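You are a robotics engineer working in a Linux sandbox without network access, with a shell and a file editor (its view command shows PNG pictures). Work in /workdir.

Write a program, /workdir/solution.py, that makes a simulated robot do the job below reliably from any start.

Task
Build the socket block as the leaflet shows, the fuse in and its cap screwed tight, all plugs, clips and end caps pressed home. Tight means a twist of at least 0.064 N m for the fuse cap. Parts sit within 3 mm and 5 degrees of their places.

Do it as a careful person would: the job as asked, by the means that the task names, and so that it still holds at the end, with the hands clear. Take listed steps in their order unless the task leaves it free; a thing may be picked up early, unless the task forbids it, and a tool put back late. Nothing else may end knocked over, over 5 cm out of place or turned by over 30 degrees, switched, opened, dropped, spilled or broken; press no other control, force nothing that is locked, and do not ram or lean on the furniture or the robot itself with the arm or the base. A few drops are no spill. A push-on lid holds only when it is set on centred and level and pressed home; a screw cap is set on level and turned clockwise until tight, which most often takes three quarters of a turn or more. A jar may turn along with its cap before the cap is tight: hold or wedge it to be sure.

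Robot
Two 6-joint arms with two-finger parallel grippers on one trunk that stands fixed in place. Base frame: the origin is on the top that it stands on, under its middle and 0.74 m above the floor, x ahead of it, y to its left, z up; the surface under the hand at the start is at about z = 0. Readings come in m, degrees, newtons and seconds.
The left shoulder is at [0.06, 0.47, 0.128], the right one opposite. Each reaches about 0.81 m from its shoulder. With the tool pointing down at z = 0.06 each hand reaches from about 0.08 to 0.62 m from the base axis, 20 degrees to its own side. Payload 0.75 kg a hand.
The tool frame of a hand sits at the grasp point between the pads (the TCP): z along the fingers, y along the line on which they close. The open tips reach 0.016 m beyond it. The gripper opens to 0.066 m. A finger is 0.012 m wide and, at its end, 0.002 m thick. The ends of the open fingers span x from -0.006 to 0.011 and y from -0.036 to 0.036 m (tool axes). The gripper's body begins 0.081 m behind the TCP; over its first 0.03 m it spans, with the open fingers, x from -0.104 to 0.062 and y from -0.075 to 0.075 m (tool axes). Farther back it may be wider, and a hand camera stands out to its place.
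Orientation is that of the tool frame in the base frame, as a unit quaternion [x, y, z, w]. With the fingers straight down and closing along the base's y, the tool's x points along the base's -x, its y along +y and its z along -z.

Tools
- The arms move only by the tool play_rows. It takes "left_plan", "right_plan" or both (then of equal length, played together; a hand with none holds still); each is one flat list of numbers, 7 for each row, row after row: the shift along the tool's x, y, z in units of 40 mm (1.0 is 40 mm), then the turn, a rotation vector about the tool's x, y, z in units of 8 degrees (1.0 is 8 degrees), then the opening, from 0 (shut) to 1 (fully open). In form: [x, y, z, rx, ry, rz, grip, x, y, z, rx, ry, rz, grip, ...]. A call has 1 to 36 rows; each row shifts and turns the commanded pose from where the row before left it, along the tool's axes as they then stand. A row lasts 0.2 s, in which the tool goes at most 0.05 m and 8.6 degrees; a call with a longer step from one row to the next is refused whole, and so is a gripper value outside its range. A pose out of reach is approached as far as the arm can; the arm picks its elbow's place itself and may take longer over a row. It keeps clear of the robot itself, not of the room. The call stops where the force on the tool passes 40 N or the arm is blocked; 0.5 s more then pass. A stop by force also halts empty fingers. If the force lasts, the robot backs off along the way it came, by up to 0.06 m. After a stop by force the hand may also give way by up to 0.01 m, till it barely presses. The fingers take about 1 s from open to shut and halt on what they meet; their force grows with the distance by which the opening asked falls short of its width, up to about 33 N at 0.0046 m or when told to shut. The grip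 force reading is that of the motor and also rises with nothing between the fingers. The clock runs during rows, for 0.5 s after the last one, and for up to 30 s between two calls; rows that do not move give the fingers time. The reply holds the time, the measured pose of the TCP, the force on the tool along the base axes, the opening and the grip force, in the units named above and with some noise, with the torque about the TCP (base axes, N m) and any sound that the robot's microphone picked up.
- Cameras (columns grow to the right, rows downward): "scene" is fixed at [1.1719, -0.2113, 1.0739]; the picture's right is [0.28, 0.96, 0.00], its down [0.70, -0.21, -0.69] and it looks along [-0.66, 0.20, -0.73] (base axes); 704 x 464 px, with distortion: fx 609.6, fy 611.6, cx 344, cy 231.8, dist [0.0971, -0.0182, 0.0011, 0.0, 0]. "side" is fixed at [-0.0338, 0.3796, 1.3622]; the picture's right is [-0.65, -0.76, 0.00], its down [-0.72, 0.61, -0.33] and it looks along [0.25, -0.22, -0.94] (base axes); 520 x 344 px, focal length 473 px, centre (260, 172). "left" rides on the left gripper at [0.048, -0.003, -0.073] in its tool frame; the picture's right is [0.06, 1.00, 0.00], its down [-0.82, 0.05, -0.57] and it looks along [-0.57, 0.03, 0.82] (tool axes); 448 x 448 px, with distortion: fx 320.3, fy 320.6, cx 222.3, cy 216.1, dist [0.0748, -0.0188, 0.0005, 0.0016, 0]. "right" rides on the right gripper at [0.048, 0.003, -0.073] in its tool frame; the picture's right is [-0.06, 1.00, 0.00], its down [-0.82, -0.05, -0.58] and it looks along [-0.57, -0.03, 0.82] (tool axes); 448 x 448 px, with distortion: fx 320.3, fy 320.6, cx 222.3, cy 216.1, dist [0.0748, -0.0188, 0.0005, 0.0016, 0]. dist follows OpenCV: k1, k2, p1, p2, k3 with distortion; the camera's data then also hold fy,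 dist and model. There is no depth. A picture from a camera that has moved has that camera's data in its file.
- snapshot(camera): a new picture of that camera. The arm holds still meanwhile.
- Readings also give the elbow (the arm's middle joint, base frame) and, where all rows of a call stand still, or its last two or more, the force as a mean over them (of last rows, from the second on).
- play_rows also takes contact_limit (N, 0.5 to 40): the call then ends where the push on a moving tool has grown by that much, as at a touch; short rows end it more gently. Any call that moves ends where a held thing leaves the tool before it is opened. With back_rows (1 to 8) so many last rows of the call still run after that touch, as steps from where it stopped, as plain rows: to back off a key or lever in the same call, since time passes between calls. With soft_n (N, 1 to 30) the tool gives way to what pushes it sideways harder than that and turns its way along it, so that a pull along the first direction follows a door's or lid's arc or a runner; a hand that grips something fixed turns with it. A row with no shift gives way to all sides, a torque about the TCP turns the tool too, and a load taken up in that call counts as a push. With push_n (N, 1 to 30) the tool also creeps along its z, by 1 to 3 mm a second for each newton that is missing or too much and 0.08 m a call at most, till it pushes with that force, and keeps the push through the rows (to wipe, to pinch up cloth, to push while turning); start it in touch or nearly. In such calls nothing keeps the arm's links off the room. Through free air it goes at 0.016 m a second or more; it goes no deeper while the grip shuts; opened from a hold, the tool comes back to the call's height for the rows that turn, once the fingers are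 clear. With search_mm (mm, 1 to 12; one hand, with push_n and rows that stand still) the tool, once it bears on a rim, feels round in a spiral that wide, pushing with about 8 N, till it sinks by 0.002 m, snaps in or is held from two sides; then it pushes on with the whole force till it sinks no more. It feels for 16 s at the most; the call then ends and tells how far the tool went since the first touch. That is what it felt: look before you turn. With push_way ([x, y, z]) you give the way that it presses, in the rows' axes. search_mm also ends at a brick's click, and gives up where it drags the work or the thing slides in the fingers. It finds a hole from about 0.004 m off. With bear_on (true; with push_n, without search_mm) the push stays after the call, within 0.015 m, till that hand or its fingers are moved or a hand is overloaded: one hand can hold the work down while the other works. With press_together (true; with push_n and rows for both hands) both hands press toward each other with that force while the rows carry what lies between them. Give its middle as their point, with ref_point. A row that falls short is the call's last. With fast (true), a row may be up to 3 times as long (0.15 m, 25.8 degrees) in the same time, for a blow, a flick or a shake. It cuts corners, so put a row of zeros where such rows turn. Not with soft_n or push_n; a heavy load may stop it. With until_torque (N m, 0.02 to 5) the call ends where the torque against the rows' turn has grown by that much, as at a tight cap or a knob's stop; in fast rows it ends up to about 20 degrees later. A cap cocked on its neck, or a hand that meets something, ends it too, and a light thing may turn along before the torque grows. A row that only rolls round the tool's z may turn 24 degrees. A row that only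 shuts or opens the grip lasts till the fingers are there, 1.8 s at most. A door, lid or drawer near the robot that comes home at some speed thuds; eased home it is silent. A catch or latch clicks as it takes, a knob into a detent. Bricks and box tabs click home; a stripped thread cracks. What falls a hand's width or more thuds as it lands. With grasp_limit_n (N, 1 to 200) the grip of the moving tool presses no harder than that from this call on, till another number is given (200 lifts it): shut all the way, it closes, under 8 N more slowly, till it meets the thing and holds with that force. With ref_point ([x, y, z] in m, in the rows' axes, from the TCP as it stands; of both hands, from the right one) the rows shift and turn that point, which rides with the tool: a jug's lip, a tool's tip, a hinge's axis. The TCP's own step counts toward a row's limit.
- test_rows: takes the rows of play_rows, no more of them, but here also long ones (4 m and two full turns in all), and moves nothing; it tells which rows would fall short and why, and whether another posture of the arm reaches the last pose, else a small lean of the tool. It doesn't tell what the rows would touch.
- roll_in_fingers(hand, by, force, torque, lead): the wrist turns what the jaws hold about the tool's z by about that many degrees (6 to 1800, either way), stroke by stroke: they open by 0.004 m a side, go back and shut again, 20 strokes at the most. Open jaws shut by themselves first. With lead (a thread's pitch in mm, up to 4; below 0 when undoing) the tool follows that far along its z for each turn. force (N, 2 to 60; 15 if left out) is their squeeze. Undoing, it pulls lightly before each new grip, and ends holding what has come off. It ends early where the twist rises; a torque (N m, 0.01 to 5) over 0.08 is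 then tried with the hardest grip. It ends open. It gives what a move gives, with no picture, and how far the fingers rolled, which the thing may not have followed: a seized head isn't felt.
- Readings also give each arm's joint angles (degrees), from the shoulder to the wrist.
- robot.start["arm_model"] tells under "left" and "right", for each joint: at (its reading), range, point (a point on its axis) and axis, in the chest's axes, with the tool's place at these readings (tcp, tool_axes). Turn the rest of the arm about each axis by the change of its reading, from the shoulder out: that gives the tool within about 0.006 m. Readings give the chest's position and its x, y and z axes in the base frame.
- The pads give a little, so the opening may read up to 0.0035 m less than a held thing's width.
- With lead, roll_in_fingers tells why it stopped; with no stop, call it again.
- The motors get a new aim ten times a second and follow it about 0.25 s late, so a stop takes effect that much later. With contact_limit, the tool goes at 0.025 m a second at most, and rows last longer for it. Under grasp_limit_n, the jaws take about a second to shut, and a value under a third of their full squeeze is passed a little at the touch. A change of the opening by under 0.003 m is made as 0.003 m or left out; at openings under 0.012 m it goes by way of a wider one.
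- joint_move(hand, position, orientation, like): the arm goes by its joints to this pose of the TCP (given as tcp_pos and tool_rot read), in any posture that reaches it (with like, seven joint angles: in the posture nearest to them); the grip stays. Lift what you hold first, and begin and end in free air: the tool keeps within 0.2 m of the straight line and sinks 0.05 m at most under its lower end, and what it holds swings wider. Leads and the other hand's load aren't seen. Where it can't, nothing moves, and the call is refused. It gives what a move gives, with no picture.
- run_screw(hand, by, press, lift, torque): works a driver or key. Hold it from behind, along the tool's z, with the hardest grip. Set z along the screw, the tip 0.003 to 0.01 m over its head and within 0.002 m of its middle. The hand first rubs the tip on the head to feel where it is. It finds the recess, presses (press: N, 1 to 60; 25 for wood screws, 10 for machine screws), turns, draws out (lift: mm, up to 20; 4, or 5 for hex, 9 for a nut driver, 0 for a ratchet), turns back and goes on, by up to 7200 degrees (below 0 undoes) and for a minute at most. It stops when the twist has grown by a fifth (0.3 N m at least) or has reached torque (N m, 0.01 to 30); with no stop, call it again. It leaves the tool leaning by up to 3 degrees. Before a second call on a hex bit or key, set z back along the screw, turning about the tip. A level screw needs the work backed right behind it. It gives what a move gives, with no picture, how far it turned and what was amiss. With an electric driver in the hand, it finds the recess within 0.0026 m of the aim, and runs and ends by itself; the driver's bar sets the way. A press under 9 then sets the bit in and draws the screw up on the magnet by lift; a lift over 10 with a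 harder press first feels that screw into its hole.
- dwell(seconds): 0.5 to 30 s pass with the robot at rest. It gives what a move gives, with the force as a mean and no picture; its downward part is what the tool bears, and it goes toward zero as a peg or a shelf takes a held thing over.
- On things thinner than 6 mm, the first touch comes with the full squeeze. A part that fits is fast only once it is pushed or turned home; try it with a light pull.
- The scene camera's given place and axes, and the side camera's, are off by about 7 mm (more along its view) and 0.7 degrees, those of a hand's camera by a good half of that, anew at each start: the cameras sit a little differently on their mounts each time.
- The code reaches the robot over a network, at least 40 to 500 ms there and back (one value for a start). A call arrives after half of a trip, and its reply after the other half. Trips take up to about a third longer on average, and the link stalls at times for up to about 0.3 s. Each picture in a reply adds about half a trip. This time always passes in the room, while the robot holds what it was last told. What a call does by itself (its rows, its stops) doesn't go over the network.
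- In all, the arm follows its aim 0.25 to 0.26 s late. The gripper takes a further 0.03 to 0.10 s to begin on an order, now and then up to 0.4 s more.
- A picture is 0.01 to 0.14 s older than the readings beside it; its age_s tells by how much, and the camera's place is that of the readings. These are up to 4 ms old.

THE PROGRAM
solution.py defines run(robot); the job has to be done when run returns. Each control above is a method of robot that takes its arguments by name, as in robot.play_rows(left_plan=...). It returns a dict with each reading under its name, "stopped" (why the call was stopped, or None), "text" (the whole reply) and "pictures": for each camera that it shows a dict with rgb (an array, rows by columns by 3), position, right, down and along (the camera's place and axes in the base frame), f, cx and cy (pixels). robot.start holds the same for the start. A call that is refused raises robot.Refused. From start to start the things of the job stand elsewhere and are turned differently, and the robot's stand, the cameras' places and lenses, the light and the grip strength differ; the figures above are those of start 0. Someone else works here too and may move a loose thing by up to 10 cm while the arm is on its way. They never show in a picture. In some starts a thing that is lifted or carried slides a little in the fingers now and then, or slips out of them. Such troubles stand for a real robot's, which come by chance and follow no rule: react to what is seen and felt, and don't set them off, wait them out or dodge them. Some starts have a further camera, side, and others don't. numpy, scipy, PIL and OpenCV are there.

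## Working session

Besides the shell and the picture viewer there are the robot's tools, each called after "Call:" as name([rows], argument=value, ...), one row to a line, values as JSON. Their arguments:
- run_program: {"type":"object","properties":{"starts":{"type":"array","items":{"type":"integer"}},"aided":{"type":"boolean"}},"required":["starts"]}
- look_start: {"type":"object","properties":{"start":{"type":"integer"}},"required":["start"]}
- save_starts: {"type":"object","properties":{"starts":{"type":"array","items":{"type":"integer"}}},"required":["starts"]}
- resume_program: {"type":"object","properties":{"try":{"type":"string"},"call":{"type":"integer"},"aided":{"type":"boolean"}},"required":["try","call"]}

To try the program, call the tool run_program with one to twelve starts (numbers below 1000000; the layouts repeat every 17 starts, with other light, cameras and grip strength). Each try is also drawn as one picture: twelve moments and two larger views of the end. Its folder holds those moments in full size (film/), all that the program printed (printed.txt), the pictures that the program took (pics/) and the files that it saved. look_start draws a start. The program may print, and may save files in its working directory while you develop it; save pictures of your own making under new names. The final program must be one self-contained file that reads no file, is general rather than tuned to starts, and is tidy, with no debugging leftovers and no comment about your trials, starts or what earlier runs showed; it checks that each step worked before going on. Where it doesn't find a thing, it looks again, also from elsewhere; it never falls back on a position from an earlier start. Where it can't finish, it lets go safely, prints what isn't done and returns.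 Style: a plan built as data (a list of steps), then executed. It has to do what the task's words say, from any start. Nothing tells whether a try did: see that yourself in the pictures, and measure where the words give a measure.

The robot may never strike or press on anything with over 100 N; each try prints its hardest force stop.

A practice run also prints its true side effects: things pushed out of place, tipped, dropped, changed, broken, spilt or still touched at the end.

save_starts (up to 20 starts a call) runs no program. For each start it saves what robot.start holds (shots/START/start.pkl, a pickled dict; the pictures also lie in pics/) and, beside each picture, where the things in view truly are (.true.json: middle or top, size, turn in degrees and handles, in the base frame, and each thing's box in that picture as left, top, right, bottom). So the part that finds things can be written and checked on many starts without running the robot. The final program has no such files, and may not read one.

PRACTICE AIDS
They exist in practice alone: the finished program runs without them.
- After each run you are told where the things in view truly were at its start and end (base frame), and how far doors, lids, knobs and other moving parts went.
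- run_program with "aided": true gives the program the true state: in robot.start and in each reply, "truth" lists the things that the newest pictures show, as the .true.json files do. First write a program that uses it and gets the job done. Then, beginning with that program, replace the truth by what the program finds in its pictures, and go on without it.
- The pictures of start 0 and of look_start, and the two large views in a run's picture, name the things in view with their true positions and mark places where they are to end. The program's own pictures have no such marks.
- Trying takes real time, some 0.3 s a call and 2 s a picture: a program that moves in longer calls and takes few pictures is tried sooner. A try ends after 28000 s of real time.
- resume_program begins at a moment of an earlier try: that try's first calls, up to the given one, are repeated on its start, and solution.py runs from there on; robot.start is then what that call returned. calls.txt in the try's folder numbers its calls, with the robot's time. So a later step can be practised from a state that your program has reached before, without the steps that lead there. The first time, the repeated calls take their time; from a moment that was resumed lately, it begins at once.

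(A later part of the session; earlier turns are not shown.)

View /workdir/tmp/a.png

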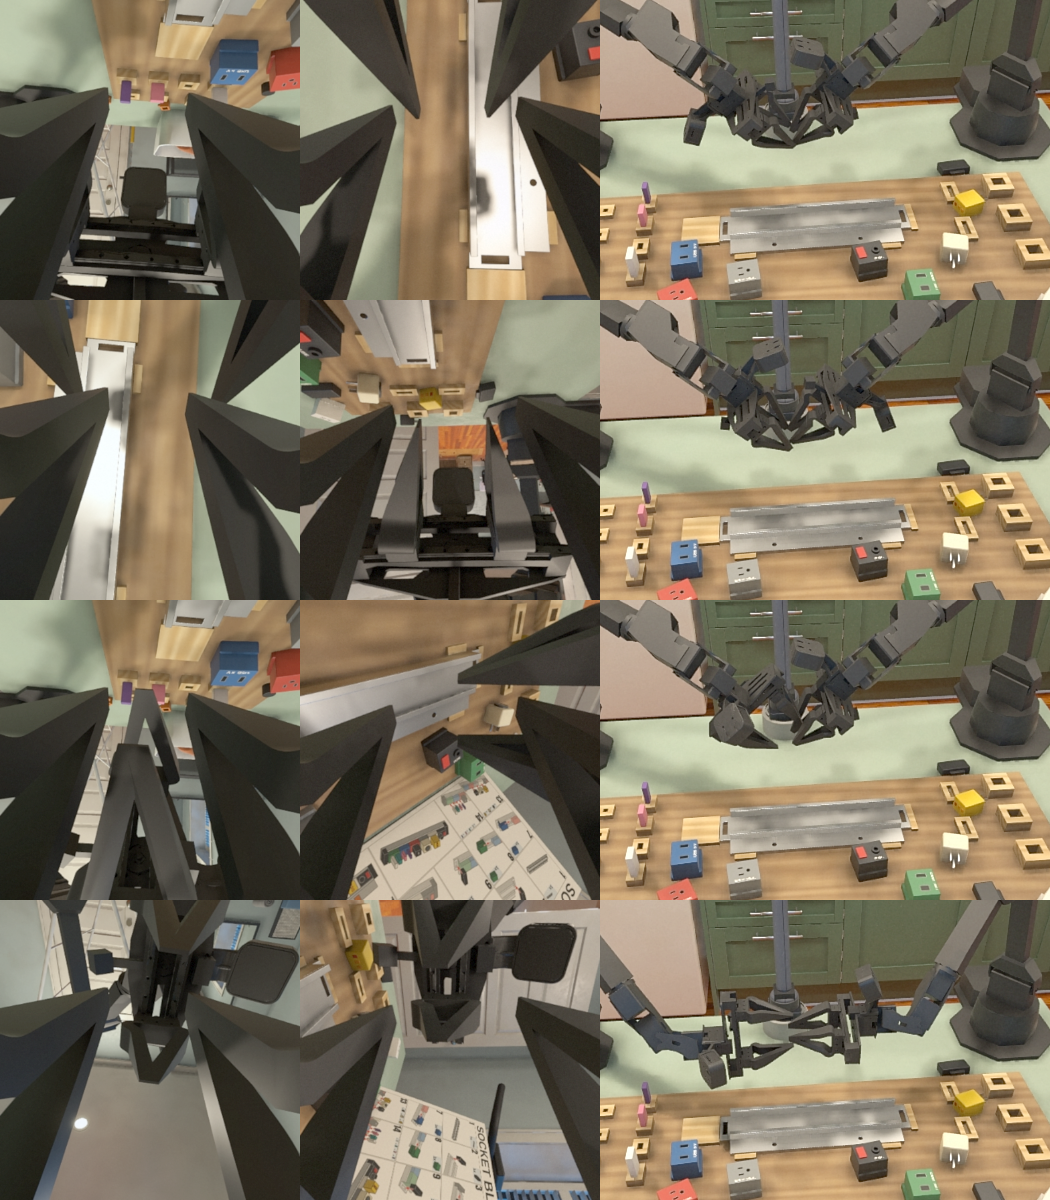

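```bash
cd /workdir; ls -la . src tmp runs | head -120
```

```text
.:
total 44
drwxr-xr-x  8 agent agent 4096 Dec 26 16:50 .
drwxr-xr-x 22 root  root  4096 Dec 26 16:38 ..
drwxr-xr-x  2 agent agent 4096 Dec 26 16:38 pics
drwxr-xr-x  9 agent agent 4096 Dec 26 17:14 runs
drwxr-xr-x 19 agent agent 4096 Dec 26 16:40 shots
-rw-r--r--  1 agent agent 7332 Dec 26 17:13 solution.py
drwxr-xr-x  2 agent agent 4096 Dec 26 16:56 src
drwxr-xr-x  3 agent agent 4096 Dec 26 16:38 start0
drwxr-xr-x  2 agent agent 4096 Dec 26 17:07 tmp

runs:
total 44
drwxr-xr-x 9 agent agent  4096 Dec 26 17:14 .
drwxr-xr-x 8 agent agent  4096 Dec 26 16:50 ..
drwxr-xr-x 4 agent agent  4096 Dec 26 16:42 002_start0
drwxr-xr-x 4 agent agent  4096 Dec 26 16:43 003_start0
drwxr-xr-x 4 agent agent  4096 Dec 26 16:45 004_start0
drwxr-xr-x 4 agent agent 12288 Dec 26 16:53 005_start0
drwxr-xr-x 4 agent agent  4096 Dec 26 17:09 006_start0
drwxr-xr-x 4 agent agent  4096 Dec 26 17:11 007_start1
drwxr-xr-x 4 agent agent  4096 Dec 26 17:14 008_start2

src:
total 36
drwxr-xr-x 2 agent agent  4096 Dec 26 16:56 .
drwxr-xr-x 8 agent agent  4096 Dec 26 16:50 ..
-rw-r--r-- 1 agent agent  4110 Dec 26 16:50 a_geom.py
-rw-r--r-- 1 agent agent  5171 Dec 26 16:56 b_shape.py
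-rw-r--r-- 1 agent agent 11738 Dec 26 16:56 d_view.py

tmp:
total 13356
drwxr-xr-x 2 agent agent    4096 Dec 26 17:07 .
drwxr-xr-x 8 agent agent    4096 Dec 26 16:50 ..
-rw-r--r-- 1 agent agent 1889881 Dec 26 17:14 a.png
-rw-r--r-- 1 agent agent   27239 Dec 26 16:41 all.txt
-rw-r--r-- 1 agent agent  598416 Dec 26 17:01 b.png
-rw-r--r-- 1 agent agent    5347 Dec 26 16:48 ba0.py
-rw-r--r-- 1 agent agent    2298 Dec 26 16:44 base.py
-rw-r--r-- 1 agent agent   20836 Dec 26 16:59 board.pkl
-rw-r--r-- 1 agent agent    3149 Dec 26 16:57 board.py
-rw-r--r-- 1 agent agent   20836 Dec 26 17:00 board2.pkl
-rw-r--r-- 1 agent agent 2698278 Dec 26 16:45 c.png
-rw-r--r-- 1 agent agent  201698 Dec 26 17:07 err.pkl
-rw-r--r-- 1 agent agent    1276 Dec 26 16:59 err.py
-rw-r--r-- 1 agent agent    1181 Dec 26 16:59 err2.py
-rw-r--r-- 1 agent agent     989 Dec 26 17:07 err3.py
-rw-r--r-- 1 agent agent    1952 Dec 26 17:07 err4.py
-rw-r--r-- 1 agent agent    1916 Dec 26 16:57 fingers.py
-rw-r--r-- 1 agent agent    4454 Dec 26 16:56 lib.py
-rw-r--r-- 1 agent agent 2032971 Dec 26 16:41 m0.png
-rw-r--r-- 1 agent agent 2169186 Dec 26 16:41 m1.png
-rw-r--r-- 1 agent agent 2019396 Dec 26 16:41 m2.png
-rw-r--r-- 1 agent agent 1826488 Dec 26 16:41 m3.png
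-rw-r--r-- 1 agent agent     473 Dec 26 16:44 mont.py
-rw-r--r-- 1 agent agent    5777 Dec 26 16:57 mounts.pkl
-rw-r--r-- 1 agent agent    1338 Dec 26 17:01 ortho.py
-rw-r--r-- 1 agent agent   26499 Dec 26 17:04 parts.pkl
-rw-r--r-- 1 agent agent    5238 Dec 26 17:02 parts.py
-rw-r--r-- 1 agent agent   26889 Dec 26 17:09 parts2.pkl
-rw-r--r-- 1 agent agent    5633 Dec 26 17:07 parts2.py
```

```bash
cd /workdir; cat src/a_geom.py src/b_shape.py
```

```text
"""Builds the socket block of the leaflet with two soft arms and their hand cameras.

Lengths are in millimetres and angles in degrees unless a name says otherwise. Poses are 4x4 matrices.
The "world" frame is tied to the wooden board as the cameras see it.
"""
import itertools

import cv2
import numpy as np
from scipy.spatial.transform import Rotation

HANDS = ("left", "right")
EX, EY, EZ = np.eye(3)


# ---------------------------------------------------------------- poses

def rot(axis, degrees):
    return rotv(unit(np.asarray(axis, float)) * degrees)


def rotv(vector):
    """Rotation matrix of a rotation vector in degrees."""
    return cv2.Rodrigues(np.radians(np.asarray(vector, float)))[0]


def logv(R):
    return np.degrees(Rotation.from_matrix(R[:3, :3]).as_rotvec())


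def unit(v):
    return v / (np.linalg.norm(v, axis=-1, keepdims=True) + 1e-12)


def norm(v):
    return float(np.linalg.norm(v))


def pose(R=None, p=(0, 0, 0)):
    T = np.eye(4)
    if R is not None:
        T[:3, :3] = R[:3, :3]
    T[:3, 3] = p
    return T


def shift(x=0.0, y=0.0, z=0.0):
    return pose(None, (x, y, z))


def turn(axis, degrees):
    return pose(rot(axis, degrees))


def inv(T):
    return pose(T[:3, :3].T, -T[:3, :3].T @ T[:3, 3])


def apply(T, points):
    return np.asarray(points, float) @ T[:3, :3].T + T[:3, 3]


def moved(T, step):
    """T shifted by step[:3] and turned about its own origin by step[3:], both in the outer frame's axes."""
    R = rotv(step[3:]) @ T[:3, :3] if len(step) > 3 else T
    return pose(R, T[:3, 3] + step[:3])


def gap(A, B):
    """The step that moves B onto A."""
    return np.r_[A[:3, 3] - B[:3, 3], logv(A[:3, :3] @ B[:3, :3].T)]


def axes(z, y):
    """The rotation with this z axis whose y axis is nearest to y."""
    z = unit(np.asarray(z, float))
    x = unit(np.cross(y, z))
    return np.c_[x, np.cross(z, x), z]


def wrap(degrees, period=360.0):
    return (degrees + period / 2) % period - period / 2


def heading(v):
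    return float(np.degrees(np.arctan2(v[1], v[0])))


def angle_between(a, b):
    return float(np.degrees(np.arccos(np.clip(unit(a) @ unit(b), -1, 1))))


DOWN = axes(-EZ, EY)


class Chain:
    """Kinematics of one arm, in the base frame."""

    def __init__(self, model, chest):
        keep = [0, 1, 3, 4, 5, 6]
        self.keep = keep
        self.rest = np.array(model["at"], float)[keep]
        self.limits = np.array(model["range"], float)[keep]
        self.points = apply(chest, 1000 * np.array(model["point"], float)[keep])
        self.axes = unit(np.array(model["axis"], float)[keep]) @ chest[:3, :3].T
        u, _, vt = np.linalg.svd(np.array(model["tool_axes"], float).T)
        self.tool = chest @ pose(u @ vt, 1000 * np.array(model["tcp"], float))

    def forward(self, q):
        """The tool's pose, and the joints' points and axes."""
        T = np.eye(4)
        points, directions = [], []
        for point, axis, angle in zip(self.points, self.axes, q - self.rest):
            points.append(apply(T, point))
            directions.append(T[:3, :3] @ axis)
            R = rotv(axis * angle)
            T = T @ pose(R, point - R @ point)
        return T @ self.tool, np.array(points), np.array(directions)

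    def jacobian(self, q):
        """The tool's pose and its step per degree of each joint."""
        T, points, directions = self.forward(q)
        return T, np.r_[np.radians(np.cross(directions, T[:3, 3] - points)).T, directions.T]

    def inverse(self, target, q):
        """Joint angles near q that give the pose, or None."""
        q = q.copy()
        weight = np.array([1, 1, 1, 3, 3, 3.0])
        for _ in range(30):
            T, J = self.jacobian(q)
            error = gap(target, T) * weight
            if norm(error) < 0.05:
                return q
            J = J * weight[:, None]
            step = np.linalg.solve(J.T @ J + 0.02 * np.eye(6), J.T @ error)
            q += step * min(1.0, 20 / np.abs(step).max())
        return None

    def margin(self, q):
        return float(np.minimum(q - self.limits[:, 0], self.limits[:, 1] - q).min())


# ---------------------------------------------------------------- shapes

class Shape:
    """Points along the edges of a rigid thing, and the blocks that make it opaque, in its own frame."""

    def __init__(self, spacing=2.0):
        self.spacing = spacing
        self.rows = []
        self.blocks = []
        self.spots = []

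    def count(self, length):
        return max(1, int(round(length / self.spacing)))

    def edge(self, a, b, n1, n2=None, radius=0.0, weight=1.0):
        """A straight edge between faces with normals n1 and n2; with a radius, the core of a rounded edge."""
        a, b = np.asarray(a, float), np.asarray(b, float)
        n = self.count(norm(b - a))
        rest = np.r_[unit(b - a), n1, n1 if n2 is None else n2, radius, weight, norm(b - a) / n]
        for f in (np.arange(n) + 0.5) / n:
            self.rows.append(np.r_[a + f * (b - a), rest])
        return self

    def block(self, lo, hi, inset=0.3):
        self.blocks.append((np.asarray(lo, float) + inset, np.asarray(hi, float) - inset))
        return self

    def box(self, lo, hi, radius=0.0, weight=1.0, foot=1.0):
        """A box; foot weighs the edges of its lowest face."""
        self.block(lo, hi, 0.3 + 0.43 * radius)
        ends = np.array([np.add(lo, radius), np.subtract(hi, radius)], float)
        for k, i, j in ((0, 1, 2), (1, 0, 2), (2, 0, 1)):
            for si, sj in itertools.product((0, 1), repeat=2):
                a, b = ends.copy()
                a[i] = b[i] = ends[si, i]
                a[j] = b[j] = ends[sj, j]
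                w = weight * (foot if j == 2 and sj == 0 else 1.0)
                if w > 0:
                    self.edge(a, b, np.eye(3)[i] * (2 * si - 1), np.eye(3)[j] * (2 * sj - 1), radius, w)
        return self

    def rect(self, x0, x1, y0, y1, z, weight=1.0):
        corners = [(x0, y0, z), (x1, y0, z), (x1, y1, z), (x0, y1, z)]
        for a, b in zip(corners, corners[1:] + corners[:1]):
            self.edge(a, b, EZ, weight=weight)
        return self

    def circle(self, x, y, z, radius, face=EZ, rim=False, weight=1.0):
        n = max(12, self.count(2 * np.pi * radius))
        for a in np.arange(n) * 2 * np.pi / n:
            out = np.array([np.cos(a), np.sin(a), 0])
            self.rows.append(np.r_[(x, y, z) + radius * out, np.cross(EZ, out), face, out if rim else face,
                                   0, weight, 2 * np.pi * radius / n])
        return self

    def rod(self, x, y, z0, z1, radius, weight=1.0, ends=(1.0, 1.0)):
        """A cylinder along z; ends weighs its two rims."""
        self.block((x - 0.72 * radius, y - 0.72 * radius, z0), (x + 0.72 * radius, y + 0.72 * radius, z1), 0.2)
        for side in (-1, 1):
            self.edge((x, y, z0), (x, y, z1), np.zeros(3), radius=side * radius, weight=weight)
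        for z, face, w in ((z0, -EZ, ends[0]), (z1, EZ, ends[1])):
            if w > 0:
                self.circle(x, y, z, radius, face, True, weight * w)
        return self

    def done(self):
        rows = np.array(self.rows)
        self.p, self.t, self.n1, self.n2 = (rows[:, 3 * i:3 * i + 3] for i in range(4))
        self.radius, self.weight, self.length = rows[:, 12:].T
        self.lo = np.array([b[0] for b in self.blocks]).reshape(-1, 3)
        self.hi = np.array([b[1] for b in self.blocks]).reshape(-1, 3)
        self.reach = float(np.linalg.norm(self.p, axis=1).max() + np.abs(self.radius).max())
        return self

    def facing(self, eye):
        """The edge points as seen from eye (own frame): places, weights (0 where turned away), outward normals."""
        v = unit(eye - self.p)
        f1, f2 = (self.n1 * v).sum(1), (self.n2 * v).sum(1)
        side = unit(np.cross(self.t, v))
        mid = self.n1 + self.n2
        is_rod = ~mid.any(1)
        side *= np.where(is_rod, np.sign(self.radius), np.sign((side * mid).sum(1)))[:, None]
        outline = is_rod | (f1 * f2 < 0)
        out = np.where(outline[:, None], side, mid * 0.7071)
        weight = self.weight * (is_rod | (np.maximum(f1, f2) > 0.06))
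        weight = weight * np.where((self.radius != 0) & ~outline, 0.15, 1.0)
        return self.p + np.abs(self.radius)[:, None] * out, weight, side * outline[:, None]

    def entry(self, points, eye):
        """For rays from the eye to points (own frame): the share of the way at which each meets a block."""
        d = points - eye
        d = 1 / np.where(np.abs(d) < 1e-9, 1e-9, d)[:, None, :]
        t0, t1 = (self.lo - eye) * d, (self.hi - eye) * d
        near, far = np.minimum(t0, t1).max(2), np.maximum(t0, t1).min(2)
        return np.where((near < far) & (far > 0), near, np.inf).min(1, initial=np.inf)


def hidden(points, eye, bodies):
    """Which points are behind one of the bodies, given as (shape, pose)."""
    out = np.zeros(len(points), bool)
    rays = unit(points - eye)
    for shape, T in bodies:
        to_body = T[:3, 3] - eye
        near = ~out & (to_body @ to_body - (rays @ to_body) ** 2 < shape.reach ** 2)
        if near.any() and len(shape.lo):
            back = inv(T)
            out[near] = shape.entry(apply(back, points[near]), apply(back, eye)) < 1
    return out
```

```bash
cd /workdir; cat src/d_view.py
```

```text
# ---------------------------------------------------------------- pictures and fitting

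class View:
    """One picture, its lens, and the best estimate of its camera's pose."""

    def __init__(self, picture):
        self.image = cv2.GaussianBlur(np.asarray(picture["rgb"]).astype(np.float32), (0, 0), 0.6)
        self.height, self.width = self.image.shape[:2]
        self.f = np.array([picture["f"], picture.get("fy", picture["f"])], float)
        self.centre = np.array([picture["cx"], picture["cy"]], float)
        self.dist = np.array(picture.get("dist", np.zeros(5)), float)
        u, _, vt = np.linalg.svd(np.c_[picture["right"], picture["down"], picture["along"]])
        self.read = pose(u @ vt, 1000 * np.array(picture["position"], float))
        self.pose = self.read
        self.free = np.zeros((self.height, self.width), np.uint8)
        self.free[3:-3, 3:-3] = 1
        self.cache = {}

    def project(self, points, camera=None):
        """Pixels and depths of points."""
        camera = self.pose if camera is None else camera
        local = (points - camera[:3, 3]) @ camera[:3, :3]
        depth = np.maximum(local[..., 2], 1.0)
        x, y = local[..., 0] / depth, local[..., 1] / depth
        k1, k2, p1, p2 = self.dist[:4]
        r2 = np.minimum(x * x + y * y, 1.5)
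        k = 1 + r2 * (k1 + k2 * r2)
        xy = np.clip(x * y, -1, 1)
        u = x * k + 2 * p1 * xy + p2 * (r2 + 2 * np.minimum(x * x, 1.5))
        v = y * k + 2 * p2 * xy + p1 * (r2 + 2 * np.minimum(y * y, 1.5))
        return np.stack([u, v], -1) * self.f + self.centre, depth

    def rays(self, pixels):
        K = np.array([[self.f[0], 0, self.centre[0]], [0, self.f[1], self.centre[1]], [0, 0, 1]])
        flat = cv2.undistortPoints(np.asarray(pixels, float).reshape(-1, 1, 2), K, self.dist)[:, 0]
        return np.c_[flat, np.ones(len(flat))] @ self.pose[:3, :3].T

    def at_height(self, pixels, z):
        d = self.rays(pixels)
        return self.pose[:3, 3] + d * ((z - self.pose[2, 3]) / np.minimum(d[:, 2], -1e-3))[:, None]

    def shows(self, pixels):
        """Which pixels lie in the picture and clear of the fingers."""
        u = np.clip(np.round(pixels[..., 0]), 0, self.width - 1).astype(int)
        v = np.clip(np.round(pixels[..., 1]), 0, self.height - 1).astype(int)
        return self.free[v, u] > 0

    def sample(self, pixels, image=None):
        pixels = np.asarray(pixels, np.float32)
        flat = pixels.reshape(-1, 2)
        rows = -(-len(flat) // 512)
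        padded = np.zeros((rows * 512, 2), np.float32)
        padded[:len(flat)] = flat
        out = cv2.remap(self.image if image is None else image, padded.reshape(rows, 512, 2), None,
                        cv2.INTER_LINEAR, borderMode=cv2.BORDER_REPLICATE)
        return out.reshape(rows * 512, -1)[:len(flat)].reshape(pixels.shape[:-1] + out.shape[2:])


class Trace:
    """The edge points of one body that a view should show, and the picture's edges that go with them."""

    def __init__(self, view, camera, shape, T, blockers=()):
        eye = camera[:3, 3]
        local, weight, outward = shape.facing(apply(inv(T), eye))
        points = apply(T, local)
        pixels, depth = view.project(points, camera)
        keep = np.flatnonzero((weight > 0) & (depth > 20) & view.shows(pixels))
        keep = keep[~hidden(points[keep], eye, [(shape, T), *blockers])]
        along = view.project(points[keep] + 0.1 * shape.t[keep] @ T[:3, :3].T, camera)[0] - pixels[keep]
        size = np.linalg.norm(along, axis=1) * 10 * shape.length[keep]
        self.view, self.index, self.local, self.pixels = view, keep, local[keep], pixels[keep]
        self.along = unit(along)
        self.normal = self.along[:, ::-1] * (1, -1)
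        self.weight = weight[keep] * np.minimum(size / 5, 1.5)
        outer = view.project(points[keep] + 0.1 * outward[keep] @ T[:3, :3].T, camera)[0] - self.pixels
        self.outline = outward[keep].any(1)
        self.normal[(outer * self.normal).sum(1) < 0] *= -1
        self.offset = self.strength = np.zeros(len(keep))

    def search(self, span):
        """Finds the likeliest edge within span pixels along each point's normal."""
        if not len(self.index):
            return self
        steps = np.arange(-span - 2, span + 3, dtype=float)
        line = self.pixels[:, None, :] + steps[None, :, None] * self.normal[:, None, :]
        taps = line[:, :, None, :] + np.array([-1.6, 0, 1.6])[:, None] * self.along[:, None, None, :]
        profile = self.view.sample(taps).mean(2)
        slope = np.linalg.norm(profile[:, 2:] - profile[:, :-2], axis=2)
        contrast = slope / (profile[:, 1:-1].mean(2) + 60) * self.view.shows(line[:, 1:-1])
        mid, before, after = slope[:, 1:-1], slope[:, :-2], slope[:, 2:]
        peak = (mid >= before) & (mid > after) & (contrast[:, 1:-1] > 0.03)
        merit = np.minimum(contrast[:, 1:-1], 0.3) ** 0.6 * np.exp(-0.5 * (steps[2:-2] / (0.6 * span)) ** 2) * peak
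        rows, best = np.arange(len(merit)), merit.argmax(1)
        a, b, c = before[rows, best], mid[rows, best], after[rows, best]
        self.offset = steps[2:-2][best] + np.clip(0.5 * (a - c) / np.minimum(a - 2 * b + c, -1e-6), -0.5, 0.5)
        self.strength = np.clip(contrast[rows, best + 1] / 0.12, 0, 1) * peak[rows, best]
        return self

    def equations(self, camera, T):
        """Misses in pixels, and their change with a step of the body and with one of the camera."""
        points = apply(T, self.local)
        pixels, depth = self.view.project(points, camera)
        miss = ((pixels - self.pixels) * self.normal).sum(1) - self.offset
        flat = (pixels - self.view.centre) / self.view.f
        g = np.c_[self.normal, -(self.normal * flat).sum(1)] * (self.view.f[0] / depth)[:, None] @ camera[:3, :3].T
        by_body = np.c_[g, np.radians(np.cross(points - T[:3, 3], g))]
        by_camera = -np.c_[g, np.radians(np.cross(points - camera[:3, 3], g))]
        return miss, by_body, by_camera

    def support(self, tolerance=1.2):
        """The length of edge that the picture confirms, in points of weight one."""
        return float((self.weight * np.minimum(1, 2 * self.strength) * np.exp(-0.5 * (self.offset / tolerance) ** 2)).sum())


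def spread(*sigmas):
    return np.diag(np.square(np.array(sigmas, float)))


def carried(cov, source, target):
    """The covariance of a step about the point source, as one about the point target."""
    M = np.eye(6)
    M[:3, 3:] = np.radians(np.cross(np.eye(3), target - source)).T
    return M @ cov @ M.T


class Node:
    """A pose that a fit may change: it starts at its prior, and without a covariance it is fixed."""

    def __init__(self, T, cov=None, prior=None):
        self.T, self.cov = T, cov
        self.prior = T if prior is None else prior
        self.info = None if cov is None else np.linalg.inv(cov)
        self.support = self.expected = 0.0

    @property
    def share(self):
        return self.support / max(self.expected, 1.0)


def fit(terms, spans=(8, 5, 3, 2), blockers=()):
    """Lays the edges of bodies on those in pictures. A term is (view, camera node, shape, body node)."""
    nodes = list({id(n): n for term in terms for n in (term[1], term[3]) if n.info is not None}.values())
    slot = {id(n): slice(6 * i, 6 * i + 6) for i, n in enumerate(nodes)}
    H = np.eye(6 * len(nodes))
    for span in (*spans, None):
        traces = []
        for view, camera, shape, body in terms:
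            others = [(s, b.T) for v, _, s, b in terms if v is view and s is not shape]
            traces.append(Trace(view, camera.T, shape, body.T, [*others, *blockers]).search(span or 3))
        for scale in (0.7, 0.4, 0.3) if span and nodes else ():
            H, b = np.zeros_like(H), np.zeros(len(H))
            for node in nodes:
                s = slot[id(node)]
                H[s, s] += node.info
                b[s] += node.info @ gap(node.prior, node.T)
            for trace, (_, camera, _, body) in zip(traces, terms):
                miss, by_body, by_camera = trace.equations(camera.T, body.T)
                w = trace.weight * trace.strength / (1 + (miss / (scale * span)) ** 2) ** 2 / (0.6 + 0.1 * span * span)
                moving = [(slot[id(n)], J) for n, J in ((body, by_body), (camera, by_camera)) if id(n) in slot]
                for s, J in moving:
                    b[s] -= J.T @ (w * miss)
                    for s2, J2 in moving:
                        H[s, s2] += (J.T * w) @ J2
            step = np.linalg.solve(H, b)
            for node in nodes:
                node.T = moved(node.T, step[slot[id(node)]])
    cov = np.linalg.inv(H)
    for node in {id(n): n for term in terms for n in (term[1], term[3])}.values():
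        mine = [t for t, term in zip(traces, terms) if node is term[1] or node is term[3]]
        node.support, node.expected = sum(t.support() for t in mine), sum(t.weight.sum() for t in mine)
        if id(node) in slot:
            node.cov = cov[slot[id(node)], slot[id(node)]]
    return traces


def edge_maps(view):
    """Edge contrast of the picture in eight directions, widened for a coarse search."""
    if "edges" not in view.cache:
        image = cv2.GaussianBlur(view.image, (0, 0), 0.8)
        gx, gy = cv2.Sobel(image, -1, 1, 0) / 4, cv2.Sobel(image, -1, 0, 1) / 4
        xx, xy, yy = (gx * gx).sum(2), (gx * gy).sum(2), (gy * gy).sum(2)
        contrast = np.minimum(np.sqrt(xx + yy) / (image.mean(2) + 60), 0.2) / 0.2
        direction = np.arctan2(2 * xy, xx - yy)
        maps = []
        for k in range(8):
            layer = contrast * np.maximum(np.cos(direction - k * np.pi / 4), 0) ** 3 * view.free
            layer = cv2.GaussianBlur(cv2.dilate(layer.astype(np.float32), np.ones((3, 3))), (0, 0), 1.2)
            maps.append(layer - 0.7 * cv2.blur(layer, (25, 25)))
        view.cache["edges"] = np.array(maps) * view.free
    return view.cache["edges"]


def best_shifts(view, traces, radius, count=1):
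    """The shifts in pixels that best lay the traces on the picture's edges, as (merit, shift)."""
    pixels, normal, weight = (np.concatenate([getattr(t, k) for t in traces]) for k in ("pixels", "normal", "weight"))
    if weight.sum() < 5:
        return []
    maps = np.pad(edge_maps(view), ((0, 0), (radius, radius), (radius, radius)))
    layer = np.round(np.arctan2(normal[:, 1], normal[:, 0]) * 8 / np.pi).astype(int) % 8
    total = np.zeros((2 * radius + 1, 2 * radius + 1), np.float32)
    for (u, v), k, w in zip(np.round(pixels).astype(int), layer, weight):
        total += w * maps[k, v:v + 2 * radius + 1, u:u + 2 * radius + 1]
    out = []
    for _ in range(count):
        v, u = np.unravel_index(total.argmax(), total.shape)
        out.append((float(total[v, u] / weight.sum()), np.array([u - radius, v - radius], float)))
        cv2.circle(total, (int(u), int(v)), 6, -1e3, -1)
    return out


def find_camera(view, camera, cov, bodies, blockers=(), radius=40, rolls=(-4, -2, 0, 2, 4)):
    """The camera's pose from fixed bodies, searched widely round a guess."""
    guesses = []
    for roll in rolls:
        rolled = camera @ turn(EZ, roll)
        traces = [Trace(view, rolled, s, T, [b for b in [*bodies, *blockers] if b[0] is not s]) for s, T in bodies]
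        for merit, (du, dv) in best_shifts(view, traces, radius, 2):
            guesses.append((merit, rolled @ pose(rotv(np.degrees([dv, -du, 0]) / (1.15 * view.f[0])))))
    best = Node(camera, cov)
    for _, guess in sorted(guesses, key=lambda g: -g[0])[:4]:
        node = Node(guess, cov, camera)
        fit([(view, node, s, Node(T)) for s, T in bodies], (10, 7, 5, 3, 2), blockers)
        if node.support > best.support:
            best = node
    return best
```

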